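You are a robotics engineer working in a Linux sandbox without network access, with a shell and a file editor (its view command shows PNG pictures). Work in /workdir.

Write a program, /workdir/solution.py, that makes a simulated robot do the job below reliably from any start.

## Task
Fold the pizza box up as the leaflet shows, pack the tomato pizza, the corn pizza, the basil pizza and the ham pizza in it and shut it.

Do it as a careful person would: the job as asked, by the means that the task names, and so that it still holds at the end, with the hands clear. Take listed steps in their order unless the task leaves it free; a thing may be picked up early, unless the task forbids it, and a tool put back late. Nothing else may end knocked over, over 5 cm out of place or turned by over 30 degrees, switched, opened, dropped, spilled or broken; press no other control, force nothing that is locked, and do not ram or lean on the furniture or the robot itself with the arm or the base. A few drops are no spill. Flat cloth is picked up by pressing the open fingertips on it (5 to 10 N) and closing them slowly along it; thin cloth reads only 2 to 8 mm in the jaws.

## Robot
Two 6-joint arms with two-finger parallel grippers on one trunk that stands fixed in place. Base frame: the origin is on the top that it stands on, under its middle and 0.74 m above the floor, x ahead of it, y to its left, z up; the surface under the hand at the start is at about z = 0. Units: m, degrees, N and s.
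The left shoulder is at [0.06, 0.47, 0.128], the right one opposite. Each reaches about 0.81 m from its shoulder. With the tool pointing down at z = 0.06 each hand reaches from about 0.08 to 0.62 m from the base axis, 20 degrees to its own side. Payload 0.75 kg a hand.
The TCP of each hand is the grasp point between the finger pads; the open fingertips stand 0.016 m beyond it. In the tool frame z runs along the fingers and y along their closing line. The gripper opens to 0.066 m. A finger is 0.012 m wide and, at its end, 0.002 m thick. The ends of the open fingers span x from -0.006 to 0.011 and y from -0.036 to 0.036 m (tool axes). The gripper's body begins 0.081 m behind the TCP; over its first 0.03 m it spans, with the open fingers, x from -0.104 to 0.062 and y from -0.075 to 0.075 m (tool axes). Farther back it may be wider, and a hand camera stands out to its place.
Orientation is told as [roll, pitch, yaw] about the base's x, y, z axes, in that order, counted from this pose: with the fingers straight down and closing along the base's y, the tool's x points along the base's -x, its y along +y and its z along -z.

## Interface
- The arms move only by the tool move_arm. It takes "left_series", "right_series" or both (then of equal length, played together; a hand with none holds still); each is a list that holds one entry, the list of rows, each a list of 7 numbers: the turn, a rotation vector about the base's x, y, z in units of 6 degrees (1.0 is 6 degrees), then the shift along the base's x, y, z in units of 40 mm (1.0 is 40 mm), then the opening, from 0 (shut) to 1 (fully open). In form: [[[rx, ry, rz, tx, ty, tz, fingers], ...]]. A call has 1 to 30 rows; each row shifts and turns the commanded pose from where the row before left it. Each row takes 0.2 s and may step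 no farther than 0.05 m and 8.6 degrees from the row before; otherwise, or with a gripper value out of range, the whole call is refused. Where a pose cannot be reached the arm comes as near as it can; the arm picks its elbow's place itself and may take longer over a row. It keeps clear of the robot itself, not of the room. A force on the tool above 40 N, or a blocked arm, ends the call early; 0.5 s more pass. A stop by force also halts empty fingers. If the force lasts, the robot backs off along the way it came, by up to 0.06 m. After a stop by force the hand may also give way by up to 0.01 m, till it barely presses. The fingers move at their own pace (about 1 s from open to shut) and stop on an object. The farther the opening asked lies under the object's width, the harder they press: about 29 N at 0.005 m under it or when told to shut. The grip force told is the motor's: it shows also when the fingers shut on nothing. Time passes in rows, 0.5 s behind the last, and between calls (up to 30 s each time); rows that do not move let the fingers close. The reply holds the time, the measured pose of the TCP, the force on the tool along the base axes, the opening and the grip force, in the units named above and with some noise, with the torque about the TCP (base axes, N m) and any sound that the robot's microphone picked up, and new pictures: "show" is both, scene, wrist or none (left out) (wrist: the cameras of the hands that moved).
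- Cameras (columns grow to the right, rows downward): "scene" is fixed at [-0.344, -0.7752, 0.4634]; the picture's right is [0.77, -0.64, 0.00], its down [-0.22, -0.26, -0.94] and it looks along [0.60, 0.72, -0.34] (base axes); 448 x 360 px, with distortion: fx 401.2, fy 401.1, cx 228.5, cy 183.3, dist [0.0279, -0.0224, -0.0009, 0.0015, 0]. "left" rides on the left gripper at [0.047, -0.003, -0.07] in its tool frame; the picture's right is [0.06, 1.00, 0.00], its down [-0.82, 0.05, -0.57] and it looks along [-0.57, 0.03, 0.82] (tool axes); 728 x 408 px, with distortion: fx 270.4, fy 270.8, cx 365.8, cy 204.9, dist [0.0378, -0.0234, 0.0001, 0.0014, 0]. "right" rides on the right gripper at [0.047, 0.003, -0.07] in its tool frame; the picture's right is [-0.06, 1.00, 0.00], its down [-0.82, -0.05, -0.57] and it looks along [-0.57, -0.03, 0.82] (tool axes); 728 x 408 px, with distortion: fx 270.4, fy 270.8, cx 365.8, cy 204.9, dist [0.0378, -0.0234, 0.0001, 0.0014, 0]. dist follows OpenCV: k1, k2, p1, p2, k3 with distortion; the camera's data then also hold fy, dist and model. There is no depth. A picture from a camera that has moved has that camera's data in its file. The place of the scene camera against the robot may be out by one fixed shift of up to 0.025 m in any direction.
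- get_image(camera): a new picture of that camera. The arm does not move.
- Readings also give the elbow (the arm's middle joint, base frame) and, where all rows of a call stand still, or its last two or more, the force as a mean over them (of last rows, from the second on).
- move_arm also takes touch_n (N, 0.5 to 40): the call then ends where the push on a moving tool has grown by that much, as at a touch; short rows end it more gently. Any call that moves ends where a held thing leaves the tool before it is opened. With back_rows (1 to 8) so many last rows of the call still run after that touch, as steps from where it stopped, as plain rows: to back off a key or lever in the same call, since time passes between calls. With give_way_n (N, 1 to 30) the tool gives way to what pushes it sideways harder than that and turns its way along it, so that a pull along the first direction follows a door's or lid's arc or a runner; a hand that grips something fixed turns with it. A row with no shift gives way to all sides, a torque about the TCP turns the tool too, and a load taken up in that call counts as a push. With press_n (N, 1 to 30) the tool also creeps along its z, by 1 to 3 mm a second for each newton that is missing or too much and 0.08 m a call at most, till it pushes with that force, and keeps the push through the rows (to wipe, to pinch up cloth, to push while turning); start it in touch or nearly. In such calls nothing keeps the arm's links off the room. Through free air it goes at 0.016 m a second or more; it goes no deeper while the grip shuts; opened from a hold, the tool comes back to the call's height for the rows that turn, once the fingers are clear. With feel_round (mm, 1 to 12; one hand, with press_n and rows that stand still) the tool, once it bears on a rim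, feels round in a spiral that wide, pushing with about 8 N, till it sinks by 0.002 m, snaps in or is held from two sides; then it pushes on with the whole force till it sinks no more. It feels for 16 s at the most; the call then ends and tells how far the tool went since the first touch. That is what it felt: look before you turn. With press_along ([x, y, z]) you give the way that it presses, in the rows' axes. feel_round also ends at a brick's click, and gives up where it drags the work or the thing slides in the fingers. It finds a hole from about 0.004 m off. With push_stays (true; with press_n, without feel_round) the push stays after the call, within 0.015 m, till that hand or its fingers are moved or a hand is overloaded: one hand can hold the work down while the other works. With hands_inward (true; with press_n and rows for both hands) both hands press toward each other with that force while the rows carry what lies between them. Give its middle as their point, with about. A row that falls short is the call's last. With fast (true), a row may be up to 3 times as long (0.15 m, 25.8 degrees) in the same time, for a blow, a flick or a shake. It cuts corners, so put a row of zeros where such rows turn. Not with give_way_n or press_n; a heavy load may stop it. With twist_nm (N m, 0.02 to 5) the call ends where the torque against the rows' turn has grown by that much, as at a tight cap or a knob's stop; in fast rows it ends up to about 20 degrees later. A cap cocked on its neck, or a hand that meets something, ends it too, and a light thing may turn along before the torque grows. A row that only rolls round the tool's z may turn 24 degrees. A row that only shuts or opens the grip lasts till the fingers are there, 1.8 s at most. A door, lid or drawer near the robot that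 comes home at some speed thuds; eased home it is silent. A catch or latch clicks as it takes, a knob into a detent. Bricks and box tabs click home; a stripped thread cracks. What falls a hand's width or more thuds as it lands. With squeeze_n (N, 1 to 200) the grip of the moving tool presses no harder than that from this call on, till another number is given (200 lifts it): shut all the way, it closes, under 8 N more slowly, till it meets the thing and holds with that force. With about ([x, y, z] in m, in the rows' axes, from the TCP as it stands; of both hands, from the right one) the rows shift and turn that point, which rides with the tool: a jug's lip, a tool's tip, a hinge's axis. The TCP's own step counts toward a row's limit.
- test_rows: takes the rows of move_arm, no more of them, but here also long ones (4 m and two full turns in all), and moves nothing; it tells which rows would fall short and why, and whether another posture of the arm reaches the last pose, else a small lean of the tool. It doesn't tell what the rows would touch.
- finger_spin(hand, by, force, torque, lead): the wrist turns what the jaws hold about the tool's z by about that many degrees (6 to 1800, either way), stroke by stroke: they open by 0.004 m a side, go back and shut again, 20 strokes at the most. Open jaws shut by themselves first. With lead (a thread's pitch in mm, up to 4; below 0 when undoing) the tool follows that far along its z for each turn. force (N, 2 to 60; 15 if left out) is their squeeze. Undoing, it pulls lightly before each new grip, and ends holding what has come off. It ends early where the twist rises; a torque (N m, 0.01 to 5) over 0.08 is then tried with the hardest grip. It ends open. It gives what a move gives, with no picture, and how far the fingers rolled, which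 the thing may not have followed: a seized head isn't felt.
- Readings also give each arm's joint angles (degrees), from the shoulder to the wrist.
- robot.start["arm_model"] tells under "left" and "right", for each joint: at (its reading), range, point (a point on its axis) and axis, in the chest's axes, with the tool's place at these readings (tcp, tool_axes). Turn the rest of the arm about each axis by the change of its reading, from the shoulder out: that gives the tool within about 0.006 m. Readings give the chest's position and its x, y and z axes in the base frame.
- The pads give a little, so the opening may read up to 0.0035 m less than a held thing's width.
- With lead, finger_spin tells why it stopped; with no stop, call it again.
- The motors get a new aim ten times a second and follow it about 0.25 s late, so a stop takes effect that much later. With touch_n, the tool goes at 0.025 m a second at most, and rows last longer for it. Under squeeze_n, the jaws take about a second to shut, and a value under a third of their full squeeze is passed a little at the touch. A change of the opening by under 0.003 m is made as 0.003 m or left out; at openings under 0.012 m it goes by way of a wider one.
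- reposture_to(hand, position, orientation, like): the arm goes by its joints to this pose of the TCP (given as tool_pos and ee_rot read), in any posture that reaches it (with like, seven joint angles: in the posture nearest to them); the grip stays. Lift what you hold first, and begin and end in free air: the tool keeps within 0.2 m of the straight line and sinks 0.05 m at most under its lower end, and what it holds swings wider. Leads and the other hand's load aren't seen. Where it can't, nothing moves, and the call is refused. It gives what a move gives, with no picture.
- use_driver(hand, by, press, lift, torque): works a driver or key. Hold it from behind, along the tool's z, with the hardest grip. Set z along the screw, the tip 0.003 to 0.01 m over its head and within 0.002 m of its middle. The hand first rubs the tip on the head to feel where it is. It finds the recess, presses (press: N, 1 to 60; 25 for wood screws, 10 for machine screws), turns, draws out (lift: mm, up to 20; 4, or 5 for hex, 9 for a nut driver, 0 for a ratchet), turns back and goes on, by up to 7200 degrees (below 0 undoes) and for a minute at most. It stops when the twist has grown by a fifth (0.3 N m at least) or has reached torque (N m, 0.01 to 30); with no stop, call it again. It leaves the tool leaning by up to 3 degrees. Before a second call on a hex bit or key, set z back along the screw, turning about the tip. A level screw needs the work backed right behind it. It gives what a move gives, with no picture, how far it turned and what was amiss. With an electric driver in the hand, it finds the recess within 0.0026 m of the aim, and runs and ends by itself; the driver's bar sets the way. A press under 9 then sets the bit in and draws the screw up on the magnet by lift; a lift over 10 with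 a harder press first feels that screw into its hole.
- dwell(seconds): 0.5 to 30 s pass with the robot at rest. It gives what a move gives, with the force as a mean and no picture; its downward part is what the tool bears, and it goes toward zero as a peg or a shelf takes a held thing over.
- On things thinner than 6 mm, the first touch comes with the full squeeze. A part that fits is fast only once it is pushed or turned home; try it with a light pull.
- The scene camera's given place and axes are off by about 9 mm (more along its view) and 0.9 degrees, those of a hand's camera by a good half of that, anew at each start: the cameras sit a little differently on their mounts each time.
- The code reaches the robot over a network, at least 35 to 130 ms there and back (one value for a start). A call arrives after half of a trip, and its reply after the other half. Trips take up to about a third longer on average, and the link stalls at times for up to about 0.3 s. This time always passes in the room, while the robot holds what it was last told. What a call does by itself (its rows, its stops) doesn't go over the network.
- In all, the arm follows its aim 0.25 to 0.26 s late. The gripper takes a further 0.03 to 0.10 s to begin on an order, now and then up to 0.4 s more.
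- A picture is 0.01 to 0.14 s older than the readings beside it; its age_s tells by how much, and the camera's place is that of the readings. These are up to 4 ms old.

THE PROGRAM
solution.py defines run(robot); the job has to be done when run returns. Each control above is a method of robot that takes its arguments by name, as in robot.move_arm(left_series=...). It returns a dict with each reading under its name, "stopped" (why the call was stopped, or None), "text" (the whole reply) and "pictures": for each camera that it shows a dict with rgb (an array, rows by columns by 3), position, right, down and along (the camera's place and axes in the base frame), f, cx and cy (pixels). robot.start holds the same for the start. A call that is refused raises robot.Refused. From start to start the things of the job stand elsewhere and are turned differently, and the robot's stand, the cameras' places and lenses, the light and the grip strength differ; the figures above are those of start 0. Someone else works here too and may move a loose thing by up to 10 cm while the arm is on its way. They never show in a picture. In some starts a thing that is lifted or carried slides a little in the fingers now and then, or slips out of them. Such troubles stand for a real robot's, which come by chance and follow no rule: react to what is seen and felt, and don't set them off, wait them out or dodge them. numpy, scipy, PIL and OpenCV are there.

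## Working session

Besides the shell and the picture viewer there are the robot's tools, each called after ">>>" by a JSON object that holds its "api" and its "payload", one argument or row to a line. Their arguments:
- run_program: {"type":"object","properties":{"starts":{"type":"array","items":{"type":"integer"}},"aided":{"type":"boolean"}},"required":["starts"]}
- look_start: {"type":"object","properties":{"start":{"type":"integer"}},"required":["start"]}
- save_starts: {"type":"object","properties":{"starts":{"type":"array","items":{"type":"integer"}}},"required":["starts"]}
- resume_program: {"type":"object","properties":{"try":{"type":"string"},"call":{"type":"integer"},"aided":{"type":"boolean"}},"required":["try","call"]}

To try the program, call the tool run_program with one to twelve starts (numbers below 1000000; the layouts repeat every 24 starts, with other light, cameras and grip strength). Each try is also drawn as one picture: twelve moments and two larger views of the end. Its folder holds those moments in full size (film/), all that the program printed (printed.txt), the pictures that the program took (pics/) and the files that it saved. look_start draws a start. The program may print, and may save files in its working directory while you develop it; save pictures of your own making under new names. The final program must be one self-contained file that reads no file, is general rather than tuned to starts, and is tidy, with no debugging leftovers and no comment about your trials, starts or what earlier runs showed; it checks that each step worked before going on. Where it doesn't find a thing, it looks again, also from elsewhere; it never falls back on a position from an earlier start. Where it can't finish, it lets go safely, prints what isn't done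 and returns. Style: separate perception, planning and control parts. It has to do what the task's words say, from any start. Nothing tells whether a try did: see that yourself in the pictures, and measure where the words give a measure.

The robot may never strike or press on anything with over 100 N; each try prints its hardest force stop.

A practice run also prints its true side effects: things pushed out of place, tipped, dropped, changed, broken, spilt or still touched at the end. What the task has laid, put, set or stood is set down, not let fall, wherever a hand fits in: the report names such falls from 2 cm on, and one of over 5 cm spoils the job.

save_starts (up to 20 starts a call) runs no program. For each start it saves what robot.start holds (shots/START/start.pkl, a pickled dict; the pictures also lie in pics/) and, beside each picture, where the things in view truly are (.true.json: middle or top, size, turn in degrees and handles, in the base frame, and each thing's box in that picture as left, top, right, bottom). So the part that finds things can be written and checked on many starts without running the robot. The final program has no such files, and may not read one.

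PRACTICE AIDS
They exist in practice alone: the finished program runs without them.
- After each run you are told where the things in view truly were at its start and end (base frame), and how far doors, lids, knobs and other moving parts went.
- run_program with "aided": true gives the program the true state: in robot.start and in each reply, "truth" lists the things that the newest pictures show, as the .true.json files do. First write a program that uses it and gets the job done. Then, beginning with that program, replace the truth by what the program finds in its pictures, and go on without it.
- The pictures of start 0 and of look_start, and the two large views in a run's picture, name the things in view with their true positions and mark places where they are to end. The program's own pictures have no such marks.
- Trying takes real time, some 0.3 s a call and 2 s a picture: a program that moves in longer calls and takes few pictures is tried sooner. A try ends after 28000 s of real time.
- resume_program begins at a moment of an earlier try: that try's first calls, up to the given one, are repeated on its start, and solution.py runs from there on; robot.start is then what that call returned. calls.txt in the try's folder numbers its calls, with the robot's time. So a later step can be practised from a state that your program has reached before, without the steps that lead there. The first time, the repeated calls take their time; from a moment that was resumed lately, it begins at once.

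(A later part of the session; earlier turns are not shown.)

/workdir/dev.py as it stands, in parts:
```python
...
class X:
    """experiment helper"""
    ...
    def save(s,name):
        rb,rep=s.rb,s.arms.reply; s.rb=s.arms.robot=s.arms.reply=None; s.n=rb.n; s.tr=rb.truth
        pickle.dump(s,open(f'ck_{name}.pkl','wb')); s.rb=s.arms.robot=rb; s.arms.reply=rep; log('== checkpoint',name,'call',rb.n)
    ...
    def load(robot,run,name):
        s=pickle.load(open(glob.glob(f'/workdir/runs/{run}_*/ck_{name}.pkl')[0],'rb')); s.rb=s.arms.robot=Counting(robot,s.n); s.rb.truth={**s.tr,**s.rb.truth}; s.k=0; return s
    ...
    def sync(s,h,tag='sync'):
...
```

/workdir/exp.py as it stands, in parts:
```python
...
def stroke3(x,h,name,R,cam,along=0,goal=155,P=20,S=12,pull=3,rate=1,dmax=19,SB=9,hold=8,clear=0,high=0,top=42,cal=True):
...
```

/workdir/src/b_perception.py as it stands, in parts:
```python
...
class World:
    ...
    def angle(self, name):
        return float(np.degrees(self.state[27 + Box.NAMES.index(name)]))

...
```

```bash
cd /workdir; cat dev.py; cat solution.py; cat src/a_geometry.py src/a_model.py
```

```text
"""development harness (not part of the solution)"""
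import pickle,glob,os,sys,time
for _f in sorted(glob.glob('/workdir/src/*.py')): exec(compile(open(_f).read(),_f,'exec'))
np.set_printoptions(suppress=True,linewidth=200,precision=1)
LOG=None; ONLY=[]
def log(*a):
    global LOG
    LOG=LOG or open('log.txt','a',buffering=1); print(*a,file=LOG)
class Counting:
    def __init__(s,robot,n=0): s.r=robot; s.n=n; s.start=robot.start; s.Refused=robot.Refused; s.truth={}; s.fresh={}; s.see(robot.start)
    def see(s,r):
        if r.get('pictures'):
            s.fresh={t['name'].replace('pizza box ',''):t for t in r.get('truth') or []}; s.truth.update(s.fresh)
    def __getattr__(s,k):
        def f(**kw):
            r=getattr(s.r,k)(**kw); s.n+=1; s.see(r)
            open('texts.txt','a').write('--- %d %s\n%s\n'%(s.n,k,r['text']))
            odd=[l for l in r['text'].split('\n') if not l.startswith(('left_','right_','time','chest','left joints','right joints','taken'))]
            if odd: log('  [call %d]'%s.n,' | '.join(odd)[:300])
            return r
        return f
class X:
    """experiment helper"""
    def __init__(s,robot):
        s.rb=Counting(robot); s.arms=Arms(s.rb); s.w=World(s.arms.hands); s.k=0
    def save(s,name):
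        rb,rep=s.rb,s.arms.reply; s.rb=s.arms.robot=s.arms.reply=None; s.n=rb.n; s.tr=rb.truth
        pickle.dump(s,open(f'ck_{name}.pkl','wb')); s.rb=s.arms.robot=rb; s.arms.reply=rep; log('== checkpoint',name,'call',rb.n)
    @staticmethod
    def load(robot,run,name):
        s=pickle.load(open(glob.glob(f'/workdir/runs/{run}_*/ck_{name}.pkl')[0],'rb')); s.rb=s.arms.robot=Counting(robot,s.n); s.rb.truth={**s.tr,**s.rb.truth}; s.k=0; return s
    def P(s,x,y,z): o,A=s.w.frame(); return o+A@np.array([x,y,z])*MM
    def V(s,x,y,z): return s.w.frame()[1]@np.array([x,y,z],float)
    def inbox(s,p): o,A=s.w.frame(); return (p-o)@A*1000
    def aim(s,p,fingers,cam,w=0,push=(0,0,0)): return Aim(s.P(*p),tool_axes(s.V(*fingers),s.V(*cam)),w*MM,s.V(*push))
    def rep(s,h,tag=''):
        p,R=h.pose(); A=s.w.frame()[1]
        log(tag,'F' if h is s.F else 'L','tip',s.inbox(p),'err',(p-h.aim.position)@A*1000,np.degrees(rotvec(R@h.aim.axes.T))@A,'w',round(h.opening*1000,1),h.grip,'force',h.force@A)
    def nm(s,k):
        a,b=('far','near') if s.w.state[26]%(2*np.pi)<np.pi else ('near','far')
        return k.replace('right',a).replace('left',b).replace(' side',' wall').replace('lid wing','wing')
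    def angles(s,T=None): return {s.nm(k):round(t['now']) for k,t in (T or s.rb.fresh).items() if 'now' in t and abs(t['now'])>.6 and (not ONLY or any(o in s.nm(k) for o in ONLY))}
    def boxerr(s):
        b=s.rb.fresh.get('pizza box inside'.replace('pizza box ','')) or None; b=s.rb.fresh.get('pizza box')
        return '' if not b else f"box {s.inbox(np.array(b['centre']))-[0,0,1.5]} {(b['yaw']+90-np.degrees(s.w.state[26])+180)%360-180:.1f} tilt {b['tilt']}"
    def show(s,pic,name,tag,view=None):
        im=np.ascontiguousarray(pic['rgb'][...,::-1]).copy()
        if view is not None:
            for p in box_edges(view,s.w.frame(),s.w.state[27:])[2]: cv2.circle(im,tuple(np.round(p).astype(int)),1,(0,0,255),-1)
        if name!='scene': im=im[::-1,::-1].copy()
        cv2.putText(im,f'{s.k} {tag}',(5,20),0,.6,(0,255,255),2); cv2.imwrite(f's{s.k:02d}.png',im); s.k+=1
    def snap(s,h,tag=''):
        name=h if isinstance(h,str) else h.name; pic=s.arms.picture(name); s.show(pic,name,tag); log('   snap',s.k-1,tag,s.angles(),s.boxerr()); return pic
    def truthbox(s):
        b=s.rb.truth['pizza box']; s.w.state[24:27]=[*b['centre'][:2],np.radians(b['yaw']+90)]
    def look(s,h,tag='look',**k):
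        pic=s.arms.picture(h.name); pickle.dump((s.w,h,pic,s.angles(),k),open(f'look{s.k:02d}.pkl','wb')); t=time.time(); r=s.w.observe(h,pic,**k); t=time.time()-t
        for g in s.arms.hands.values(): g.aim=g.aim.but(position=g.model.tip(g.aim_q)[0],axes=g.model.tip(g.aim_q)[1])
        s.show(pic,h.name,tag,s.w.view(h,pic)); T=s.angles()
        log('   look',s.k-1,tag,r and f'{r[0].sum()}/{r[1].sum()}',s.w.state[24:26]*1000,round(np.degrees(s.w.state[26])-90,1),s.boxerr(),{n:(round(s.w.angle(n)),T.get(n)) for n in Box.NAMES if abs(s.w.angle(n))>1 or n in T}); return r
    def sync(s,h,tag='sync'):
        name=h if isinstance(h,str) else h.name; pic=s.arms.picture(name); before=pickle.dumps((s.w,h,pic)); w=s.w; e=s.boxerr(); T=s.rb.fresh
        b=T.get('pizza box')
        if b: w.state[24:27]=[*b['centre'][:2],w.state[26]+np.radians((b['yaw']+90-np.degrees(w.state[26])+180)%360-180)]
        for k in ('lid','back wall','front wall'):
            if b and k in T and b['tilt']==0 and np.hypot(*(np.array(T[k]['centre'])-b['centre'])[:2])>.2:
                v=np.array(T[k]['centre'])-b['centre']; w.state[26]+=(np.arctan2(v[1],v[0])-w.state[26]+np.pi/2)%np.pi-np.pi/2; break
        for k,t in T.items():
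            if 'now' in t:
                if s.nm(k) in Box.NAMES: w.expect(s.nm(k),t['now'],1)
                else: log('??',k)
        if name!='scene': pickle.dump((before,w.state.copy(),[s.nm(k) for k in T]),open(f'sync{s.k:02d}.pkl','wb'))
        s.show(pic,name,tag,None if name=='scene' else w.view(h,pic)); log('   sync',s.k-1,tag,s.angles(),e)
    def setup(s):
        s.truthbox(); s.w.loosen(.002,.6); m=np.sign(np.sin(s.w.state[26])); H=s.arms.hands; s.m=m
        s.L,s.F=(H['left'],H['right']) if m>0 else (H['right'],H['left'])
        for h in (s.L,s.F):
            sg=1 if h.name=='left' else -1; R=from_rpy([0,20,-65*sg]); s.arms.restart(h,[0.2,0.26*sg,0.2],R); shots=[]
            for w in (.033,.066):
                s.arms.go(h,h.aim.but(opening=w)); s.arms.go(h,h.aim); pic=s.arms.picture(h.name); v=View(pic); p,R=h.pose()
                shots.append((v.at((v.position-p)@R,R.T@v.axes) if not shots else v.at(shots[0][0].position,shots[0][0].axes),h.opening))
            h.mount,q=fit_mount(shots); log('mount',h.mount[0]*1000,q)
        for h,sg in ((s.L,1),(s.F,-1)):
            h.home=h.aim
            for k,(p,f,c) in enumerate((((0,130,170),(0,.25,-1),(0,1,0)),((-10,100,120),(.1,0,-1),(-1,1,0)),((10,100,110),(-.2,0,-1),(1,.6,0)))):
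                s.arms.go(h,s.aim((p[0],p[1]*sg,p[2]),(f[0],f[1]*sg,f[2]),(c[0],c[1]*sg,0),66)); s.look(h,reach=30 if k==0 else 15)
            s.arms.go(h,h.home)
        log(np.degrees(s.w.state[[0,1,2,3,4,5,12,13,14,15,16,17]]))
class Mock:
    """kinematic stand-in for the robot: checks reach only"""
    class Refused(Exception): pass
    def __init__(s): s.start={}
def mock(run,name):
    x=X.load(Mock(),run,name); A=x.arms; x.qs={h.name:[] for h in A.hands.values()}
    def move(ways,step=.03,degrees=6.5,**o):
        for h,aims in ways.items():
            for a in spaced(h.aim,aims,step,degrees):
                try: h.commit(h.rows([a])[1])
                except Unfinished: print('UNREACHED',h.name,x.inbox(a.position),np.degrees(h.aim_q)); raise
                h.q=h.aim_q; h.opening=a.opening; x.qs[h.name].append(np.degrees(h.q))
    A.move=move; x.sync=lambda h,tag='': print('  at',tag,h.name,np.degrees(h.q)); x.rb=type('R',(),{'dwell':lambda s,**k:0})()
    global log; log=lambda *a:0
    return x
import sys; sys.path.insert(0,'/workdir')
from exp import *
def run(robot):
    x=X.load(robot,'060','lid'); A=x.arms; F,L=x.F,x.L; h=L; ONLY[:]=['back wall','wing']; L.bias*=0; x.sync(L)
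    def trial(s,d,S,r0=-2.4,P=20,pull=3,under=8):
        n='near wing' if s<0 else 'far wing'
        def ang():
            pic=A.picture(h.name); x.show(pic,h.name,''); return [t['now'] for k,t in x.rb.fresh.items() if x.nm(k)==n][0]
        u=x.V(s,0,0); o=x.P(s*82,230,3); w=d+41.5
        def at(roll,w,under=0,press=P,pull=0):
            r=np.radians(roll); c=u*np.cos(r)+UP*np.sin(r); ax=tool_axes(u*np.sin(r)-UP*np.cos(r),x.V(0,1,0))
            return Aim(o-u*d*MM+c*w/2*MM,ax,max(0,w-under)*MM,-press*UP-pull*u,-w/2*MM*np.sign(ax[:,1]@c))
        def st():
            p,R=h.pose(); e=R[:,1]*np.sign(R[:,1]@u)*h.opening/2
            return 'in %.1f/%.1f out %.1f/%.1f g%.0f F%.0f,%.0f M%.2f'%((p-e-o)@u*1000,(p-e)[2]*1000,(p+e-o)@u*1000,(p+e)[2]*1000,h.grip,h.force@u,h.force[2],np.array(A.reply[h.name+'_moment'])@np.cross(u,UP))
        a=at(0,66,press=0); A.go(h,a.shifted(UP*.03),a.shifted(UP*.008)); A.settle(h); A.go(h,at(0,66,press=3),at(0,66),at(r0,66),step=.004,squeeze_n=S)
        A.go(h,at(r0,w,1),at(r0,w,under,pull=pull),at(r0,w,under,pull=pull)); log((s,d,S),st(),ang())
        for r in (2,6,8,10,12,14,17,20):
            A.go(h,at(r,w,under,pull=pull),degrees=1.05); log('   ',r,st(),ang())
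            if h.grip<1: break
        A.go(h,at(r,66),at(r,66,press=0),at(r,66,press=0).shifted(UP*.05)); log('rest',ang()); x.sync(h)
    for t in ((-1,19,12),(1,19,18)): trial(*t)
import re

import cv2
import numpy as np
from scipy.optimize import least_squares

MM = 0.001
UP = np.array([0.0, 0.0, 1.0])


# =============================================================== geometry and arm model

def unit(v):
    v = np.asarray(v, float)
    return v / np.linalg.norm(v, axis=-1, keepdims=True)


def rot(vec):
    """Rotation matrix of a rotation vector."""
    return cv2.Rodrigues(np.asarray(vec, float))[0]


def rotvec(mat):
    """Rotation vector of a rotation matrix, exact for small angles too."""
    v = np.array([mat[2, 1] - mat[1, 2], mat[0, 2] - mat[2, 0], mat[1, 0] - mat[0, 1]]) / 2
    sine, cosine = np.linalg.norm(v), (np.trace(mat) - 1) / 2
    if sine < 1e-6:
        return v if cosine > 0 else cv2.Rodrigues(mat)[0].ravel()
    return v * np.arctan2(sine, cosine) / sine


def turn(axis, degrees):
    return rot(unit(axis) * np.radians(degrees))


def nearest_rotation(mat):
    u, _, vt = np.linalg.svd(np.asarray(mat, float))
    return u @ vt


def from_rpy(rpy):
    """Tool axes (as columns) of a roll, pitch, yaw reading."""
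    return (turn(UP, rpy[2]) @ turn([0, 1, 0], rpy[1]) @ turn([1, 0, 0], rpy[0])
            @ np.diag([-1.0, 1.0, -1.0]))


def to_rpy(axes):
    m = axes @ np.diag([-1.0, 1.0, -1.0])
    return np.degrees([np.arctan2(m[2, 1], m[2, 2]), -np.arcsin(m[2, 0]), np.arctan2(m[1, 0], m[0, 0])])


def tool_axes(fingers, camera_side):
    """Tool axes with the fingers along one direction and the camera toward another."""
    z = unit(fingers)
    x = unit(np.asarray(camera_side, float) - z * np.dot(camera_side, z))
    return np.column_stack([x, np.cross(z, x), z])


class Unfinished(Exception):
    """A step that cannot be completed."""


class ArmModel:
    """Kinematics of one arm, with the corrections that the pictures have shown."""

    JOINTS = [0, 1, 3, 4, 5, 6]
    TIP = np.array([4.0, 0.0, 16.0]) * MM       # middle of the fingertips from the TCP, tool axes
    LINK_MASS = np.array([0.8, 0.32, 0.41, 0.11, 0.65])

    def __init__(self, model, chest):
        self.zero = np.radians(model["at"])[self.JOINTS]
        self.limits = np.radians(model["range"])[self.JOINTS]
        self.points = np.array(model["point"])[self.JOINTS] + chest
        self.axes = unit(np.array(model["axis"])[self.JOINTS])
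        self.tcp = np.array(model["tcp"]) + chest
        self.tcp_axes = nearest_rotation(np.array(model["tool_axes"]).T)
        self.shoulder = self.points[1]
        self.correction = np.zeros(12)          # joint offsets, tip shift, tip turn

    def chain(self, q):
        """TCP, tool axes, joint axes and joint points as the motors would read them."""
        m, t, axes, points = np.eye(3), np.zeros(3), [], []
        for axis, point, angle in zip(self.axes, self.points, q - self.zero):
            axes.append(m @ axis)
            points.append(m @ point + t)
            step = rot(axis * angle)
            t = t + m @ (point - step @ point)
            m = m @ step
        return m @ self.tcp + t, m @ self.tcp_axes, np.array(axes), np.array(points)

    def solve(self, position, axes, q):
        """Joint angles near q for a TCP pose, and whether they reach it."""
        q = np.array(q, float)
        for _ in range(40):
            p, m, ax, pt = self.chain(q)
            miss = np.r_[position - p, 0.2 * rotvec(axes @ m.T)]
            if np.abs(miss).max() < 1e-5:
                return q, True
            jac = np.r_[np.cross(ax, p - pt).T, 0.2 * ax.T]
            step = np.linalg.solve(jac.T @ jac + 1e-6 * np.eye(6), jac.T @ miss)
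            step *= min(1.0, 0.4 / np.abs(step).max())
            q = np.clip(q + step, self.limits[:, 0] + 0.04, self.limits[:, 1] - 0.04)
        return q, False

    def tip(self, q, correction=None):
        """True pose of the fingertips' middle at the joint readings q."""
        c = self.correction if correction is None else correction
        p, m, _, _ = self.chain(q + c[:6])
        return p + m @ (self.TIP + c[6:9]), m @ rot(c[9:])

    def reach(self, position, axes, q):
        """Joint readings at which the fingertips truly have this pose."""
        c = self.correction
        m = axes @ rot(-c[9:])
        q, ok = self.solve(position - m @ (self.TIP + c[6:9]), m, q + c[:6])
        return q - c[:6], ok

    def weight_torque(self, q):
        p, m, ax, pt = self.chain(q)
        centres = np.vstack([(pt[1:4] + pt[2:5]) / 2, pt[5], p - 0.11 * m[:, 2] - 0.01 * m[:, 0]])
        torque = np.zeros(6)
        for j in range(1, 6):
            lever = self.LINK_MASS[j - 1:] @ (centres[j - 1:] - pt[j])
            torque[j] = np.cross(lever, -9.81 * UP) @ ax[j]
        return torque

    def force_torque(self, q, force, lever):
        """Joint torques that make a point, lever along the closing line, push with this force."""
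        p, m, ax, pt = self.chain(q)
        return np.cross(ax, p + m @ (self.TIP + [0, lever, 0]) - pt) @ force


# =============================================================== the box's model

def box_panels():
    """name: (parent, crease's middle, outward direction, convex outline) of the flat blank, in mm.

    The box's frame has x away from the robot's mast, y toward the lid and z up."""
    both = lambda half: half + [(-x, y) for x, y in half[::-1]]
    panels = {
        "base": (None, (0, 0), (1, 0), both([(86.5, -91.5), (86.5, 91.5)])),
        "front wall": ("base", (0, -91.5), (0, -1), both([(87, -141.5), (87, -91.5)])),
        "wall top": ("front wall", (0, -141.5), (0, -1), both([(84, -148.5), (84, -141.5)])),
        "inner wall": ("wall top", (0, -148.5), (0, -1), both([(81, -198), (84, -148.5)])),
        "back wall": ("base", (0, 91.5), (0, 1), both([(87, 91.5), (87, 141.5)])),
        "lid": ("back wall", (0, 141.5), (0, 1), both([(82, 141.5), (82, 314.7)])),
        "lid flap": ("lid", (0, 314.7), (0, 1), both([(77.5, 314.7), (65.5, 356.5)])),
    }
    for side, s in (("near", -1), ("far", 1)):
        mirrored = lambda outline: [(s * x, y) for x, y in outline]
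        panels[f"{side} wall"] = ("base", (s * 86.5, 0), (s, 0),
                                  mirrored([(86.5, -88), (136.5, -88), (136.5, 88), (86.5, 88)]))
        panels[f"{side} front ear"] = (f"{side} wall", (s * 112, -88), (0, -1), mirrored(
            [(89.5, -88), (89.5, -149), (124.5, -149), (134.5, -129), (134.5, -88)]))
        panels[f"{side} back ear"] = (f"{side} wall", (s * 112, 88), (0, 1), mirrored(
            [(89.5, 88), (134.5, 88), (134.5, 125), (125, 144.5), (89.5, 144.5)]))
        panels[f"{side} wing"] = ("lid", (s * 82, 230), (s, 0), mirrored(
            [(82, 146), (96, 152), (110, 166), (123.7, 192), (123.7, 292), (82, 308)]))
    return panels


def edge_samples(panels, card):
    """Points on both faces' outlines of all panels: panel number, flat place and direction."""
    samples = []
    for number, (_, _, _, outline) in enumerate(panels.values()):
        corners = np.array(outline, float) * MM
        for a, b in zip(corners, np.roll(corners, -1, 0)):
            length = np.linalg.norm(b - a)
            for s in np.arange(3 * MM, length - 2 * MM, 4 * MM):
                point = a + (b - a) * s / length
                on_tab = point[1] < -197 * MM and 28 * MM < abs(point[0]) < 67 * MM
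                samples += [(number, [*point, z], [*unit(b - a), 0]) for z in (0, card) if not on_tab]
    return [np.array(column) for column in zip(*samples)]


class Box:
    """The blank as the leaflet draws it."""

    CARD = 3 * MM
    PANELS = box_panels()
    NAMES = list(PANELS)
    EDGE_PANEL, EDGE_POINT, EDGE_ALONG = edge_samples(PANELS, CARD)


def box_frame(place):
    """Origin and axes of the box from its middle and the heading of its lid."""
    x, y, heading = place
    toward_lid = np.array([np.cos(heading), np.sin(heading), 0.0])
    across = np.cross(toward_lid, UP)
    return np.array([x, y, 0.0]), np.column_stack([across * np.sign(across[0]), toward_lid, UP])


def panel_poses(angles, frame):
    """For each panel the matrix and shift that take its flat points to the base frame."""
    mats, shifts = [], []
    for (parent, middle, outward, _), angle in zip(Box.PANELS.values(), angles):
        if parent is None:
            shift, mat = frame
        else:
            k = Box.NAMES.index(parent)
            hinge = np.array([middle[0] * MM, middle[1] * MM, Box.CARD / 2])
            fold = rot(np.array([outward[1], -outward[0], 0]) * angle)
            mat, shift = mats[k] @ fold, shifts[k] + mats[k] @ (hinge - fold @ hinge)
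        mats.append(mat)
        shifts.append(shift)
    return np.array(mats), np.array(shifts)


def carried(poses, panel, flat):
    return np.einsum("nij,nj->ni", poses[0][panel], flat) + poses[1][panel]


def borne_by(name):
    """Marks the panel of this name and those that hang on it."""
    marks = np.zeros(len(Box.NAMES), bool)
    for k, (panel, (parent, *_)) in enumerate(Box.PANELS.items()):
        marks[k] = panel == name or (parent is not None and marks[Box.NAMES.index(parent)])
    return marks


def box_covers(poses, eye, points, which=None):
    """Whether the rays from the eye through the points meet the card (of the marked panels)."""
    covered = np.zeros(len(points), bool)
    for k, (mat, shift, (_, _, _, outline)) in enumerate(zip(*poses, Box.PANELS.values())):
        if which is not None and not which[k]:
            continue
        start, rays = (eye - shift) @ mat, (points - eye) @ mat
        corners = np.array(outline) * MM
        inward = (np.roll(corners, -1, 0) - corners)[:, ::-1] * [-1, 1]
        inward *= np.sign(((corners.mean(0) - corners) * inward).sum(1))[:, None]
        for z in np.linspace(0, Box.CARD, 3):
            far = (z - start[2]) / (rays[:, 2] + 1e-12)
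            hit = start[:2] + rays[:, :2] * far[:, None]
            covered |= (far > 0) & (hit @ inward.T >= (corners * inward).sum(1)).all(1)
    return covered
```

```bash
cd /workdir; cat src/b_perception.py; ls runs | tail -5; ls runs/072_start0 | head -50
```

```text
# =============================================================== perception

class View:
    """A picture with the lens and the pose of its camera (axes: right, down, along as columns)."""

    def __init__(self, picture):
        self.rgb = np.asarray(picture["rgb"])
        self.position = np.array(picture["position"], float)
        self.axes = nearest_rotation(np.column_stack([picture[k] for k in ("right", "down", "along")]))
        self.focal = np.array([picture["f"], picture.get("fy", picture["f"])], float)
        self.centre = np.array([picture["cx"], picture["cy"]], float)
        self.dist = np.array(picture.get("dist", np.zeros(5)), float)
        self.soft = cv2.GaussianBlur(self.rgb.astype(np.float32), (0, 0), 0.7)

    def at(self, position, axes):
        view = object.__new__(View)
        vars(view).update(vars(self), position=position, axes=axes)
        return view

    def nudged(self, change):
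        """The view turned by change[:3] about its own place and shifted by change[3:]."""
        return self.at(self.position + change[3:], rot(change[:3]) @ self.axes)

    def project(self, points):
        local = (points - self.position) @ self.axes
        depth = np.maximum(local[..., 2], 1e-3)
        x, y = local[..., 0] / depth, local[..., 1] / depth
        k1, k2, p1, p2, k3 = self.dist
        r2 = np.minimum(x * x + y * y, 3.0)
        gain = 1 + r2 * (k1 + r2 * (k2 + r2 * k3))
        u = x * gain + 2 * p1 * x * y + p2 * (r2 + 2 * x * x)
        v = y * gain + p1 * (r2 + 2 * y * y) + 2 * p2 * x * y
        pixels = np.stack([u, v], -1) * self.focal + self.centre
        return np.where(((r2 < 3.0) & (depth > 5e-3))[..., None], pixels, -1e4)

    def rays(self, pixels):
        """Directions of the rays through pixels, scaled to a depth of one."""
        matrix = np.array([[self.focal[0], 0, self.centre[0]], [0, self.focal[1], self.centre[1]], [0, 0, 1]])
        flat = cv2.undistortPoints(np.asarray(pixels, float).reshape(-1, 1, 2), matrix, self.dist)[:, 0]
        return np.column_stack([flat, np.ones(len(flat))]) @ self.axes.T

    def sample(self, pixels, image=None):
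        pixels = pixels.astype(np.float32)
        return cv2.remap(self.soft if image is None else image, pixels[..., 0], pixels[..., 1],
                         cv2.INTER_LINEAR, borderValue=(np.nan,) * 3)

    def across(self, points, along, outward):
        """Pixels of edge points, and the unit normals of their edges in the picture."""
        pixels = self.project(points)
        tangent = self.project(points + 0.2 * MM * along) - pixels
        normal = tangent[:, ::-1] * [-1, 1] / (np.linalg.norm(tangent, axis=1, keepdims=True) + 1e-12)
        side = ((self.project(points + 0.2 * MM * outward) - pixels) * normal).sum(1)
        return pixels, normal * np.where(side < 0, -1, 1)[:, None]


def peak_offsets(strength, offsets):
    """Sub-pixel place and height of the highest peak in each row."""
    strength = np.clip(np.nan_to_num(strength), 0, None)
    near = np.abs(offsets[None] - offsets[strength.argmax(1)][:, None]) <= 1.5
    weight = near * strength ** 2
    return (weight * offsets).sum(1) / (weight.sum(1) + 1e-12), strength.max(1)


# Outline of a finger as its own camera sees it: from the tip's middle, tool axes, fingers shut.
FINGER_EDGE = np.array([[12.53, 16.77, -40], [4.93, 0.1, -1.6], [-4.93, -0.25, -2.4], [-19.04, 3.67, -40]]) * MM


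def fit_mount(shots):
    """Pose of a hand's camera from the fingertips, out of [(view in tip axes, opening)]."""
    points, along = [], []
    for k, (first, last, count) in enumerate(((0.3, 0.95, 14), (0.25, 0.75, 6), (0.05, 0.7, 14))):
        edge = FINGER_EDGE[k + 1] - FINGER_EDGE[k]
        points += [FINGER_EDGE[k] + share * edge for share in np.linspace(first, last, count)]
        along += [unit(edge)] * count
    points, along, change = np.array(points), np.array(along), np.zeros(6)
    outward = np.array([[1, 0, 1]] * 14 + [[0, -1, 0]] * 6 + [[0, -1, 0]] * 14, float)
    for reach in (35, 25, 15, 8, 4, 3, 3):
        found = []
        for view, opening in shots:
            for side in (1, -1):
                flip = np.array([1, side, 1])
                edge = (points + [0, opening / 2, 0]) * flip
                pixels, normal = view.nudged(change).across(edge, along * flip, outward * flip)
                offsets = np.arange(-reach, reach + 0.1, 0.25)
                red = view.sample(pixels[:, None] + normal[:, None] * offsets[:, None])[..., 0]
                shift, height = peak_offsets((red[:, 4:] - red[:, :-4]) * (red[:, :-4] < 110), offsets[2:-2])
                keep = height > 6
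                found.append((view, edge[keep], (pixels + normal * shift[:, None])[keep], normal[keep]))

        def misses(x):
            return np.concatenate([((v.nudged(x).project(p) - t) * n).sum(1) for v, p, t, n in found]
                                  + [x / np.array([20, 20, 20, 12, 12, 12]) / MM])
        change = least_squares(misses, change, loss="soft_l1", f_scale=0.5, x_scale=MM).x
    view = shots[0][0].nudged(change)
    return (view.position, view.axes), np.mean(np.abs(misses(change)[:-6]) < 0.8)


def brownness(rgb):
    return (rgb[..., 0] - rgb[..., 2]) / (rgb.sum(-1) + 12)


def card_map(view):
    """1 where the picture shows card, -1 where it shows something pale, 0 where it is too dark to tell."""
    brown, light = brownness(view.soft), view.soft.mean(-1)
    return ((brown > 0.11) & (light > 40)).astype(np.float32) - ((brown < 0.08) & (light > 85))


def scan_crease(view, frame, angles, name, believed, doubt):
    """The angle of one crease at which its panels cover the most card and the least table."""
    k, moving, angles = Box.NAMES.index(name), borne_by(name), angles.copy()
    marks = card_map(view)[::3, ::3]
    rows, columns = np.nonzero(marks)
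    points, marks = view.position + view.rays(np.column_stack([columns, rows]) * 3), marks[rows, columns]
    poses = panel_poses(angles, frame)
    hinge = carried(poses, [k], np.array([[*Box.PANELS[name][1], 0]]) * MM)[0] - view.position
    near = np.linalg.norm(np.cross(unit(points - view.position), hinge), axis=1) < 0.26
    keep = near & ~box_covers(poses, view.position, points, ~moving)
    trials, scores = np.radians(np.arange(0, 150, 3.0)), []
    for angles[k] in trials:
        scores.append(marks[keep][box_covers(panel_poses(angles, frame), view.position, points[keep], moving)].sum())
    scores = np.array(scores) - 12 * np.log1p(((trials - believed) / doubt) ** 2)
    return trials[scores.argmax()]


def box_edges(view, frame, angles):
    """Samples of the box's silhouette: panel, flat place, pixel and outward normal in the picture."""
    poses = panel_poses(angles, frame)
    panel, flat, along = Box.EDGE_PANEL, Box.EDGE_POINT, Box.EDGE_ALONG
    points = carried(poses, panel, flat)
    tangent = np.einsum("nij,nj->ni", poses[0][panel], along)
    sight = points - view.position
    sideways = np.cross(tangent, unit(sight))
    height, width = view.rgb.shape[:2]
    pixels = view.project(points)
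    keep = ((np.linalg.norm(sideways, axis=1) > 0.2) & (pixels > 4).all(1) & (pixels < [width - 5, height - 5]).all(1))
    panel, flat, points, tangent, sideways = (a[keep] for a in (panel, flat, points, tangent, sideways))
    sideways = unit(sideways)
    covered = lambda mm: box_covers(poses, view.position, points + sideways * mm * MM)
    left, right = covered(0.3), covered(-0.3)
    sideways *= np.where(left, -1, 1)[:, None]
    keep = (left != right) & ~covered(1.5) & ~covered(4.0)
    return (panel[keep], flat[keep], *view.across(points[keep], tangent[keep], sideways[keep]))


def edge_strength(view, pixels, normal, reach):
    """How much each offset along the normals looks like a step from card to table."""
    offsets = np.arange(-reach - 4, reach + 4.1, 0.5)
    rgb = view.sample(pixels[:, None] + normal[:, None] * offsets[:, None])
    brown, light = brownness(rgb), rgb.mean(-1)
    good = (brown[:, :-12] > 0.11) & (brown[:, 12:] < 0.08) & (light[:, 12:] > 70) & (light[:, :-12] > 40)
    return np.nan_to_num((brown[:, 4:-8] - brown[:, 8:-4]) * good), offsets[6:-6]


class World:
    """Kalman filter over both arms' corrections, the box's place and its creases' angles."""

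    ARM_DOUBT = np.r_[np.radians([1.0, 0.6, 0.6, 3.0, 1.5, 1.5]), [0.7 * MM] * 3, np.radians([0.4] * 3)]
    VIEW_DOUBT = np.r_[np.radians([0.15] * 3), [0.6 * MM] * 3]
    SLOTS = {"left": slice(0, 12), "right": slice(12, 24)}
    PLACE = slice(24, 27)
    CREASES = slice(27, None)

    def __init__(self, hands):
        self.models = {name: hand.model for name, hand in hands.items()}
        self.state = np.zeros(27 + len(Box.NAMES))
        self.doubt = np.diag(np.r_[self.ARM_DOUBT, self.ARM_DOUBT, np.full(3 + len(Box.NAMES), 1e-4)] ** 2)

    def frame(self):
        return box_frame(self.state[self.PLACE])

    def angle(self, name):
        return float(np.degrees(self.state[27 + Box.NAMES.index(name)]))

    def expect(self, name, degrees, doubt):
        """Sets what a crease is believed to stand at."""
        k = 27 + Box.NAMES.index(name)
        self.doubt[k, :] = self.doubt[:, k] = 0
        self.state[k], self.doubt[k, k] = np.radians(degrees), np.radians(doubt) ** 2

    def loosen(self, shift, degrees):
        """The box may have moved by this much."""
        self.doubt[self.PLACE, self.PLACE] += np.diag([shift, shift, np.radians(degrees)]) ** 2

    def camera(self, hand, state):
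        """Pose of a hand's camera, carried along as if the box stood at the present estimate."""
        position, axes = hand.model.tip(hand.q, state[self.SLOTS[hand.name]])
        position, axes = position + axes @ hand.mount[0], axes @ hand.mount[1]
        back = rot(UP * (self.state[26] - state[26]))
        return back @ (position - [*state[24:26], 0]) + [*self.state[24:26], 0], back @ axes

    def view(self, hand, picture):
        return View(picture).at(*self.camera(hand, self.state))

    def observe(self, hand, picture, reach=20):
        """Updates the state from one picture; returns for each panel how many samples fit and how many are due."""
        view = self.view(hand, picture)
        doubts = np.sqrt(np.diag(self.doubt)[self.CREASES])
        unsure = [name for name, doubt in zip(Box.NAMES, doubts) if doubt > np.radians(6)]
        start = np.zeros(6 + len(Box.NAMES))
        if unsure:
            fit = self.fit(hand, view, start, (reach, 10, 5), np.any([borne_by(name) for name in unsure], 0))
            if fit is None:
                return None
            start, reach = fit[0], 10
            for name in unsure:
                k = Box.NAMES.index(name)
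                angle = scan_crease(view.nudged(start[:6]), self.frame(), self.state[self.CREASES], name,
                                    self.state[27 + k], doubts[k])
                self.expect(name, np.degrees(angle), np.degrees(doubts[k]))
        fit = self.fit(hand, view, start, (reach, reach / 2, 5, 3, 3))
        if fit is None:
            return None
        change, link, prior, seen, counts = fit
        gain = self.doubt @ link.T @ prior
        self.state = self.state + gain @ change
        self.doubt = self.doubt - gain @ (np.linalg.inv(prior) - np.linalg.inv(prior + seen)) @ gain.T
        for name, model in self.models.items():
            model.correction = self.state[self.SLOTS[name]].copy()
        return counts

    def fit(self, hand, view, change, reaches, skipped=None):
        """The change of the view and of the creases that lays the box's silhouette on the picture's."""
        frame, angles = self.frame(), self.state[self.CREASES]
        link = np.zeros((len(change), len(self.state)))
        link[6:, self.CREASES] = np.eye(len(angles))
        for k in range(27):
            position, axes = self.camera(hand, self.state + 1e-5 * np.eye(len(self.state))[k])
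            link[:6, k] = np.r_[rotvec(axes @ view.axes.T), position - view.position] / 1e-5
        prior = np.linalg.inv(link @ self.doubt @ link.T + np.diag(np.r_[self.VIEW_DOUBT, 0 * angles] ** 2))
        for reach in reaches:
            due, flat, pixels, normal = box_edges(view.nudged(change[:6]), frame, angles + change[6:])
            if len(due) < 12:
                return None
            shift, height = peak_offsets(*edge_strength(view, pixels, normal, reach))
            ok = (height > 0.03) & (True if skipped is None else ~skipped[due])
            if ok.sum() < 12:
                return None
            panel, flat, target, normal = due[ok], flat[ok], (pixels + normal * shift[:, None])[ok], normal[ok]

            def misses(x):
                points = carried(panel_poses(angles + x[6:], frame), panel, flat)
                return ((view.nudged(x[:6]).project(points) - target) * normal).sum(1)
            miss = misses(change)
            jac = np.column_stack([(misses(change + 1e-5 * e) - miss) / 1e-5 for e in np.eye(len(change))])
            for k in range(5):
                weight = 0.7 / (1 + (miss / (reach if k < 2 else max(0.5, reach / 8))) ** 2)
                seen = jac.T @ (jac * weight[:, None])
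                change = change - np.linalg.solve(seen + prior, jac.T @ (weight * miss) + prior @ change)
                miss = misses(change)
        count = lambda panels: np.bincount(panels, minlength=len(angles))
        return change, link, prior, seen, (count(panel[np.abs(miss) < 1.5]), count(due))
068_start0
069_start0
070_start0
071_start0
072_start0
calls.txt
film
film.png
log.txt
pics
printed.txt
s00.png
s01.png
s02.png
s03.png
s04.png
s05.png
s06.png
s07.png
s08.png
s09.png
s10.png
s11.png
s12.png
s13.png
s14.png
s15.png
s16.png
s17.png
solution.py
sync00.pkl
sync06.pkl
sync17.pkl
texts.txt
```

View /workdir/start0/pics/000_scene.png

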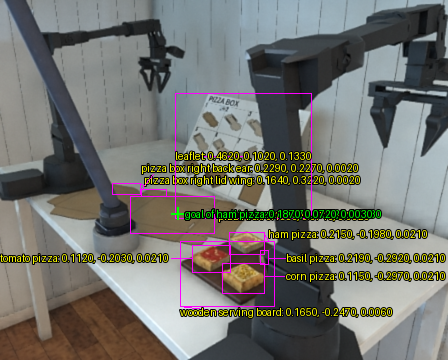

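```bash
cd /workdir; cat runs/072_start0/log.txt | cut -c1-160; cat runs/071_start0/log.txt | cut -c1-200 | head -20; cat mont.py
```

```text
   sync 0 sync {} box [0.  0.  0.5] 0.0 tilt 0
(-1, 19, 12) in -18.1/2.1 out 40.3/-0.4 g11 F1,15 M-0.28 0.1
    2 in -18.2/2.5 out 39.9/4.2 g10 F1,14 M-0.61 5.9
    6 in -18.2/2.6 out 39.3/8.5 g11 F0,13 M-0.61 11.8
    8 in -17.8/2.2 out 35.3/9.5 g0 F-0,17 M-0.45 0.1
rest 0.3
   sync 6 sync {} box [-1.  -0.   0.5] 0.3 tilt 0
(1, 19, 18) in -14.2/2.7 out 41.9/0.8 g12 F5,14 M-0.31 1.5
    2 in -15.4/2.6 out 40.5/4.4 g11 F5,14 M-0.45 6.8
    6 in -16.5/2.7 out 39.1/8.3 g10 F4,15 M-0.58 12.1
    8 in -16.2/2.6 out 38.8/10.0 g9 F3,17 M-0.64 14.6
    10 in -16.5/2.7 out 38.2/12.1 g9 F3,16 M-0.63 17.4
    12 in -16.7/2.8 out 37.3/14.0 g8 F4,17 M-0.62 20.1
    14 in -16.6/2.7 out 36.5/15.9 g7 F4,14 M-0.45 23.1
    17 in -17.2/3.0 out 34.8/18.5 g6 F2,16 M-0.54 26.8
    20 in -18.5/2.9 out 32.5/20.9 g5 F3,13 M-0.43 30.1
rest 9.5
   sync 17 sync {'far wing': 10} box [-1.  -0.   0.5] 1.3 tilt 0
   sync 0 sync {} box [0.  0.  0.5] 0.0 tilt 0
(14, 0, 3) in -12.4 out 40.4/-0.1 g11 F14 0.2 3.4 7.3 9.4 in -12.5 out 39.7/6.8 g10 F15 rest 0.6
   sync 1 sync {} box [-0.   1.   0.5] 0.3 tilt 0
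(19, 0, 3) in -17.6 out 39.7/-0.3 g11 F20 0.6 3.8 8.1 10.7 in -17.6 out 38.8/7.0 g13 F17 rest 0.5
   sync 2 sync {} box [0.  0.  0.5] 0.3 tilt 0
(14, 0, 1) in -12.3 out 39.8/0.1 g11 F17 0.5 9.6 in -12.2 out 39.4/6.5 g13 F19 rest 0.8
   sync 3 sync {'near wing': 1} box [-1.  -0.   0.5] 0.3 tilt 0
(19, 0, 1) in -16.3 out 41.0/-0.4 g11 F14 0.9 10.4 in -14.7 out 40.3/6.9 g7 F9 rest 0.1
   sync 4 sync {} box [-0.   1.   0.5] 0.5 tilt 0
(14, 0.02, 1) in -13.5 out 40.1/0.1 g11 F14 0.3 9.7 in -13.3 out 39.4/6.7 g10 F16 rest 0.7
   sync 5 sync {'near wing': 1} box [0.  0.  0.5] 0.5 tilt 0
(14, -0.02, 1) in -13.4 out 39.8/0.1 g9 F19 0.7 10.1 in -13.3 out 39.3/6.9 g10 F20 rest 1.5
   sync 6 sync {'near wing': 2} box [0.  0.  0.5] 0.5 tilt 0
(14, 0.5, 1) in -13.6 out 39.5/-0.1 g11 F18 1.4 10.8 in -13.5 out 39.1/6.6 g10 F20 rest 0.5
   sync 7 sync {} box [0.  0.  0.5] -0.5 tilt 0
(14, 0.5, 3) in -12.2 out 40.2/0.0 g11 F13 0.6 3.7 7.4 9.8 in -11.9 out 39.6/6.9 g10 F14 rest 0.3
   sync 8 sync {} box [-0.   1.   0.5] -0.5 tilt 0
import sys,glob,cv2,numpy as np
run=sorted(glob.glob('/workdir/runs/%s*/'%(sys.argv[1] if sys.argv[1]!='-' else '')))[-1]
fs=sorted(glob.glob(run+'s[0-9]*.png'))
if len(sys.argv)>2 and sys.argv[2]!='-': fs=[run+'s%02d.png'%int(k) for k in sys.argv[2].split(',')]
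n=int(sys.argv[3]) if len(sys.argv)>3 else 3; W=1560//n; H=W*408//728
ims=[]
for f in fs:
    a=cv2.imread(f); k=min(W/a.shape[1],H/a.shape[0]); a=cv2.resize(a,None,fx=k,fy=k,interpolation=cv2.INTER_AREA); b=np.zeros((H,W,3),np.uint8); b[:a.shape[0],:a.shape[1]]=a[:H,:W]; ims.append(b)
while len(ims)%n: ims.append(ims[0]*0)
if ims: cv2.imwrite('/workdir/tmp/a.png',np.vstack([np.hstack(ims[i:i+n]) for i in range(0,len(ims),n)]))
print(run); print(open(run+'log.txt').read()[-9000:])
```

```bash
cd /workdir; sed -i 's/for t in ((-1,19,12),(1,19,18)): trial(\*t)/for t in ((-1,19,15,-2.4,25,9),(1,12,15,-2.8,25,9)): trial(*t)/' solution.py; tail -2 solution.py
```

```text
        A.go(h,at(r,66),at(r,66,press=0),at(r,66,press=0).shifted(UP*.05)); log('rest',ang()); x.sync(h)
    for t in ((-1,19,15,-2.4,25,9),(1,12,15,-2.8,25,9)): trial(*t)
```

>>> {"api": "resume_program", "payload": {
  "try": "060_start0",
  "call": 403,
  "aided": true
}}

```text
start 0: the program ran to its end; ended at 819 s after 49 calls; force stops 0; side effects: none; picture: runs/073_start0/film.png
truly, at the start (base frame, m): pizza box middle [0.188, 0.071, 0.002], turned 29.0 degrees; tomato pizza middle [0.112, -0.203, 0.021], turned -85.0 degrees; pizza box inside top [0.187, 0.072, 0.003], turned 29.0 degrees; corn pizza middle [0.115, -0.297, 0.021], turned -2.0 degrees; basil pizza middle [0.219, -0.292, 0.021], turned 94.0 degrees; ham pizza middle [0.215, -0.198, 0.021], turned 179.0 degrees; pizza box right lid wing middle [0.164, 0.322, 0.002], turned to 0.0 degrees (shut 90.0, open 0.0); wooden serving board middle [0.165, -0.247, 0.006], turned -88.0 degrees; pizza box right back ear middle [0.229, 0.227, 0.002], turned to 0.0 degrees (shut 90.0, open 0.0); leaflet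 middle [0.462, 0.102, 0.133], turned -88.0 degrees
truly, at the end (base frame, m): pizza box middle [0.189, 0.026, 0.002], turned -2.0 degrees; tomato pizza middle [0.112, -0.203, 0.021], turned -85.0 degrees; pizza box inside top [0.189, 0.028, 0.003], turned -2.0 degrees; corn pizza middle [0.115, -0.297, 0.021], turned -2.0 degrees; basil pizza middle [0.219, -0.292, 0.021], turned 94.0 degrees; ham pizza middle [0.215, -0.198, 0.021], turned 179.0 degrees; pizza box right lid wing middle [0.3, 0.254, 0.004], turned to 8.3 degrees (shut 90.0, open 0.0); pizza box lid middle [0.199, 0.254, 0.002], turned to 0.1 degrees (shut 90.0, open 0.0); pizza box lid flap middle [0.202, 0.341, 0.022], turned to 87.9 degrees (shut 90.0, open 0.0); pizza box right back ear middle [0.251, 0.113, 0.027], turned to 87.5 degrees (shut 90.0, open 0.0); pizza box back wall middle [0.194, 0.143, 0.002], turned to -0.1 degrees (shut 90.0, open 0.0); wooden serving board middle [0.165, -0.247, 0.006], turned -88.0 degrees; pizza box left lid wing middle [0.097, 0.262, 0.003], turned to 4.8 degrees (shut 90.0, open 0.0); pizza box left back ear middle [0.134, 0.118, 0.027], turned to 88.4 degrees (shut 90.0, open 0.0); leaflet middle [0.467, 0.101, 0.133], turned -89.0 degrees; pizza box right side middle [0.276, 0.023, 0.027], turned to 90.1 degrees (shut 90.0, open 0.0)
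truly, parts that move: pizza box right lid wing turns from 90 (shut) to 0 (open) degrees: 0 at the start, 0 to 27.7 on the way, 8.3 at the end; pizza box right back ear turns from 90 (shut) to 0 (open) degrees: 0 at the start, 0 to 87.6 on the way, 87.5 at the end; pizza box lid flap turns from 90 (shut) to 0 (open) degrees: 88 at the start, 87.9 to 88 on the way, 87.9 at the end; pizza box lid turns from 90 (shut) to 0 (open) degrees: 0.2 at the start, 0 to 0.2 on the way, 0.1 at the end; pizza box left lid wing turns from 90 (shut) to 0 (open) degrees: 0.2 at the start, 0.2 to 21.5 on the way, 4.8 at the end; pizza box back wall turns from 90 (shut) to 0 (open) degrees: -0.2 at the start, -0.2 to -0 on the way, -0.1 at the end; pizza box left back ear turns from 90 (shut) to 0 (open) degrees: 88.4 at the start, 88.4 to 88.4 on the way, 88.4 at the end; pizza box wall top turns from 90 (shut) to 0 (open) degrees: 83.4 at the start, 83.4 to 83.4 on the way, 83.4 at the end
```

```bash
cd /workdir; cat $(ls -d runs/* | tail -1)/log.txt | cut -c1-160
```

```text
   sync 0 sync {} box [0.  0.  0.5] 0.0 tilt 0
(-1, 19, 15) in -16.8/2.3 out 40.1/-0.3 g12 F5,18 M-0.38 0.2
    2 in -17.2/2.4 out 39.4/3.9 g11 F6,16 M-0.49 5.8
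    6 in -17.4/2.3 out 38.5/7.7 g10 F6,17 M-0.61 11.3
    8 in -17.7/2.6 out 38.1/9.9 g10 F6,17 M-0.59 14.1
    10 in -17.5/2.5 out 37.6/11.7 g9 F6,17 M-0.64 16.4
    12 in -17.8/2.4 out 37.0/13.2 g9 F8,18 M-0.62 18.7
    14 in -17.9/2.7 out 36.1/15.5 g8 F6,12 M-0.42 21.5
    17 in -17.6/2.7 out 32.1/17.0 g0 F3,13 M-0.26 4.7
rest 4.7
   sync 10 sync {'near wing': 5} box [0.  0.  0.5] -0.7 tilt 0
(1, 12, 15) in -10.6/2.6 out 43.3/0.1 g14 F9,20 M0.06 0.1
    2 in -14.7/2.3 out 38.5/3.3 g12 F6,25 M-0.68 5.0
    6 in -15.1/2.6 out 37.5/7.1 g14 F6,24 M-0.67 9.8
    8 in -15.2/2.5 out 37.2/8.8 g13 F6,25 M-0.78 12.4
    10 in -15.1/2.7 out 36.7/10.9 g13 F6,28 M-0.87 15.1
    12 in -14.8/2.7 out 36.3/12.6 g14 F6,27 M-0.77 17.6
    14 in -15.2/2.5 out 35.6/14.4 g14 F4,25 M-0.65 20.5
    17 in -15.0/2.8 out 34.6/17.3 g14 F5,29 M-0.70 24.3
    20 in -15.2/2.8 out 33.3/19.4 g13 F4,29 M-0.68 27.7
rest 8.3
   sync 21 sync {'far wing': 8, 'near wing': 5} box [-3.  -0.1  0.5] 0.8 tilt 0
```

```bash
cd /workdir; cat > solution.py <<'E'
import sys; sys.path.insert(0,'/workdir')
from exp import *
def run(robot):
    x=X.load(robot,'060','lid'); A=x.arms; F,L=x.F,x.L; h=L; ONLY[:]=['back wall','wing']; L.bias*=0; x.sync(L)
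    for n in ('near wing','far wing'):
        for k in range(3):
            if x.w.angle(n)>86: break
            stroke3(x,L,n,41.7,(0,1,0),P=27,S=16,pull=7,dmax=15,rate=1.5,cal=False,SB=10); x.sync(L,'rest')
    x.save('wings')
E
```

```text
(no output)
```

>>> {"api": "resume_program", "payload": {
  "try": "060_start0",
  "call": 403,
  "aided": true
}}

```text
start 0: the program ran to its end; ended at 964 s after 89 calls; force stops 0; side effects: none; picture: runs/074_start0/film.png
truly, at the start (base frame, m): pizza box middle [0.188, 0.071, 0.002], turned 29.0 degrees; tomato pizza middle [0.112, -0.203, 0.021], turned -85.0 degrees; pizza box inside top [0.187, 0.072, 0.003], turned 29.0 degrees; corn pizza middle [0.115, -0.297, 0.021], turned -2.0 degrees; basil pizza middle [0.219, -0.292, 0.021], turned 94.0 degrees; ham pizza middle [0.215, -0.198, 0.021], turned 179.0 degrees; pizza box right lid wing middle [0.164, 0.322, 0.002], turned to 0.0 degrees (shut 90.0, open 0.0); wooden serving board middle [0.165, -0.247, 0.006], turned -88.0 degrees; pizza box right back ear middle [0.229, 0.227, 0.002], turned to 0.0 degrees (shut 90.0, open 0.0); leaflet middle [0.462, 0.102, 0.133], turned -88.0 degrees
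truly, at the end (base frame, m): pizza box middle [0.192, 0.012, 0.002], turned 1.0 degrees; tomato pizza middle [0.112, -0.203, 0.021], turned -85.0 degrees; pizza box inside top [0.192, 0.014, 0.003], turned 1.0 degrees; corn pizza middle [0.115, -0.297, 0.021], turned -2.0 degrees; basil pizza middle [0.219, -0.292, 0.021], turned 94.0 degrees; ham pizza middle [0.215, -0.198, 0.021], turned 179.0 degrees; pizza box right lid wing middle [0.27, 0.245, 0.021], turned to 89.7 degrees (shut 90.0, open 0.0); pizza box lid middle [0.187, 0.24, 0.002], turned to 0.0 degrees (shut 90.0, open 0.0); pizza box lid flap middle [0.186, 0.328, 0.022], turned to 87.8 degrees (shut 90.0, open 0.0); pizza box right back ear middle [0.249, 0.103, 0.027], turned to 87.4 degrees (shut 90.0, open 0.0); pizza box back wall middle [0.19, 0.129, 0.002], turned to -0.0 degrees (shut 90.0, open 0.0); pizza box left lid wing middle [0.104, 0.242, 0.021], turned to 87.1 degrees (shut 90.0, open 0.0); wooden serving board middle [0.165, -0.247, 0.006], turned -88.0 degrees; pizza box left back ear middle [0.131, 0.1, 0.027], turned to 88.2 degrees (shut 90.0, open 0.0); pizza box wall top middle [0.194, -0.076, 0.052], turned to 82.9 degrees (shut 90.0, open 0.0); pizza box right side middle [0.278, 0.014, 0.027], turned to 90.1 degrees (shut 90.0, open 0.0)
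truly, parts that move: pizza box right lid wing turns from 90 (shut) to 0 (open) degrees: 0 at the start, 0 to 151.4 on the way, 89.7 at the end; pizza box right back ear turns from 90 (shut) to 0 (open) degrees: 0 at the start, 0 to 87.6 on the way, 87.4 at the end; pizza box lid flap turns from 90 (shut) to 0 (open) degrees: 88 at the start, 87.8 to 88 on the way, 87.8 at the end; pizza box lid turns from 90 (shut) to 0 (open) degrees: 0.2 at the start, 0 to 0.7 on the way, 0 at the end; pizza box left lid wing turns from 90 (shut) to 0 (open) degrees: 0.2 at the start, 0.2 to 153.3 on the way, 87.1 at the end; pizza box back wall turns from 90 (shut) to 0 (open) degrees: -0.2 at the start, -0.9 to -0 on the way, -0 at the end; pizza box left back ear turns from 90 (shut) to 0 (open) degrees: 88.4 at the start, 88.2 to 88.4 on the way, 88.2 at the end; pizza box wall top turns from 90 (shut) to 0 (open) degrees: 83.4 at the start, 82.9 to 83.4 on the way, 82.9 at the end
```

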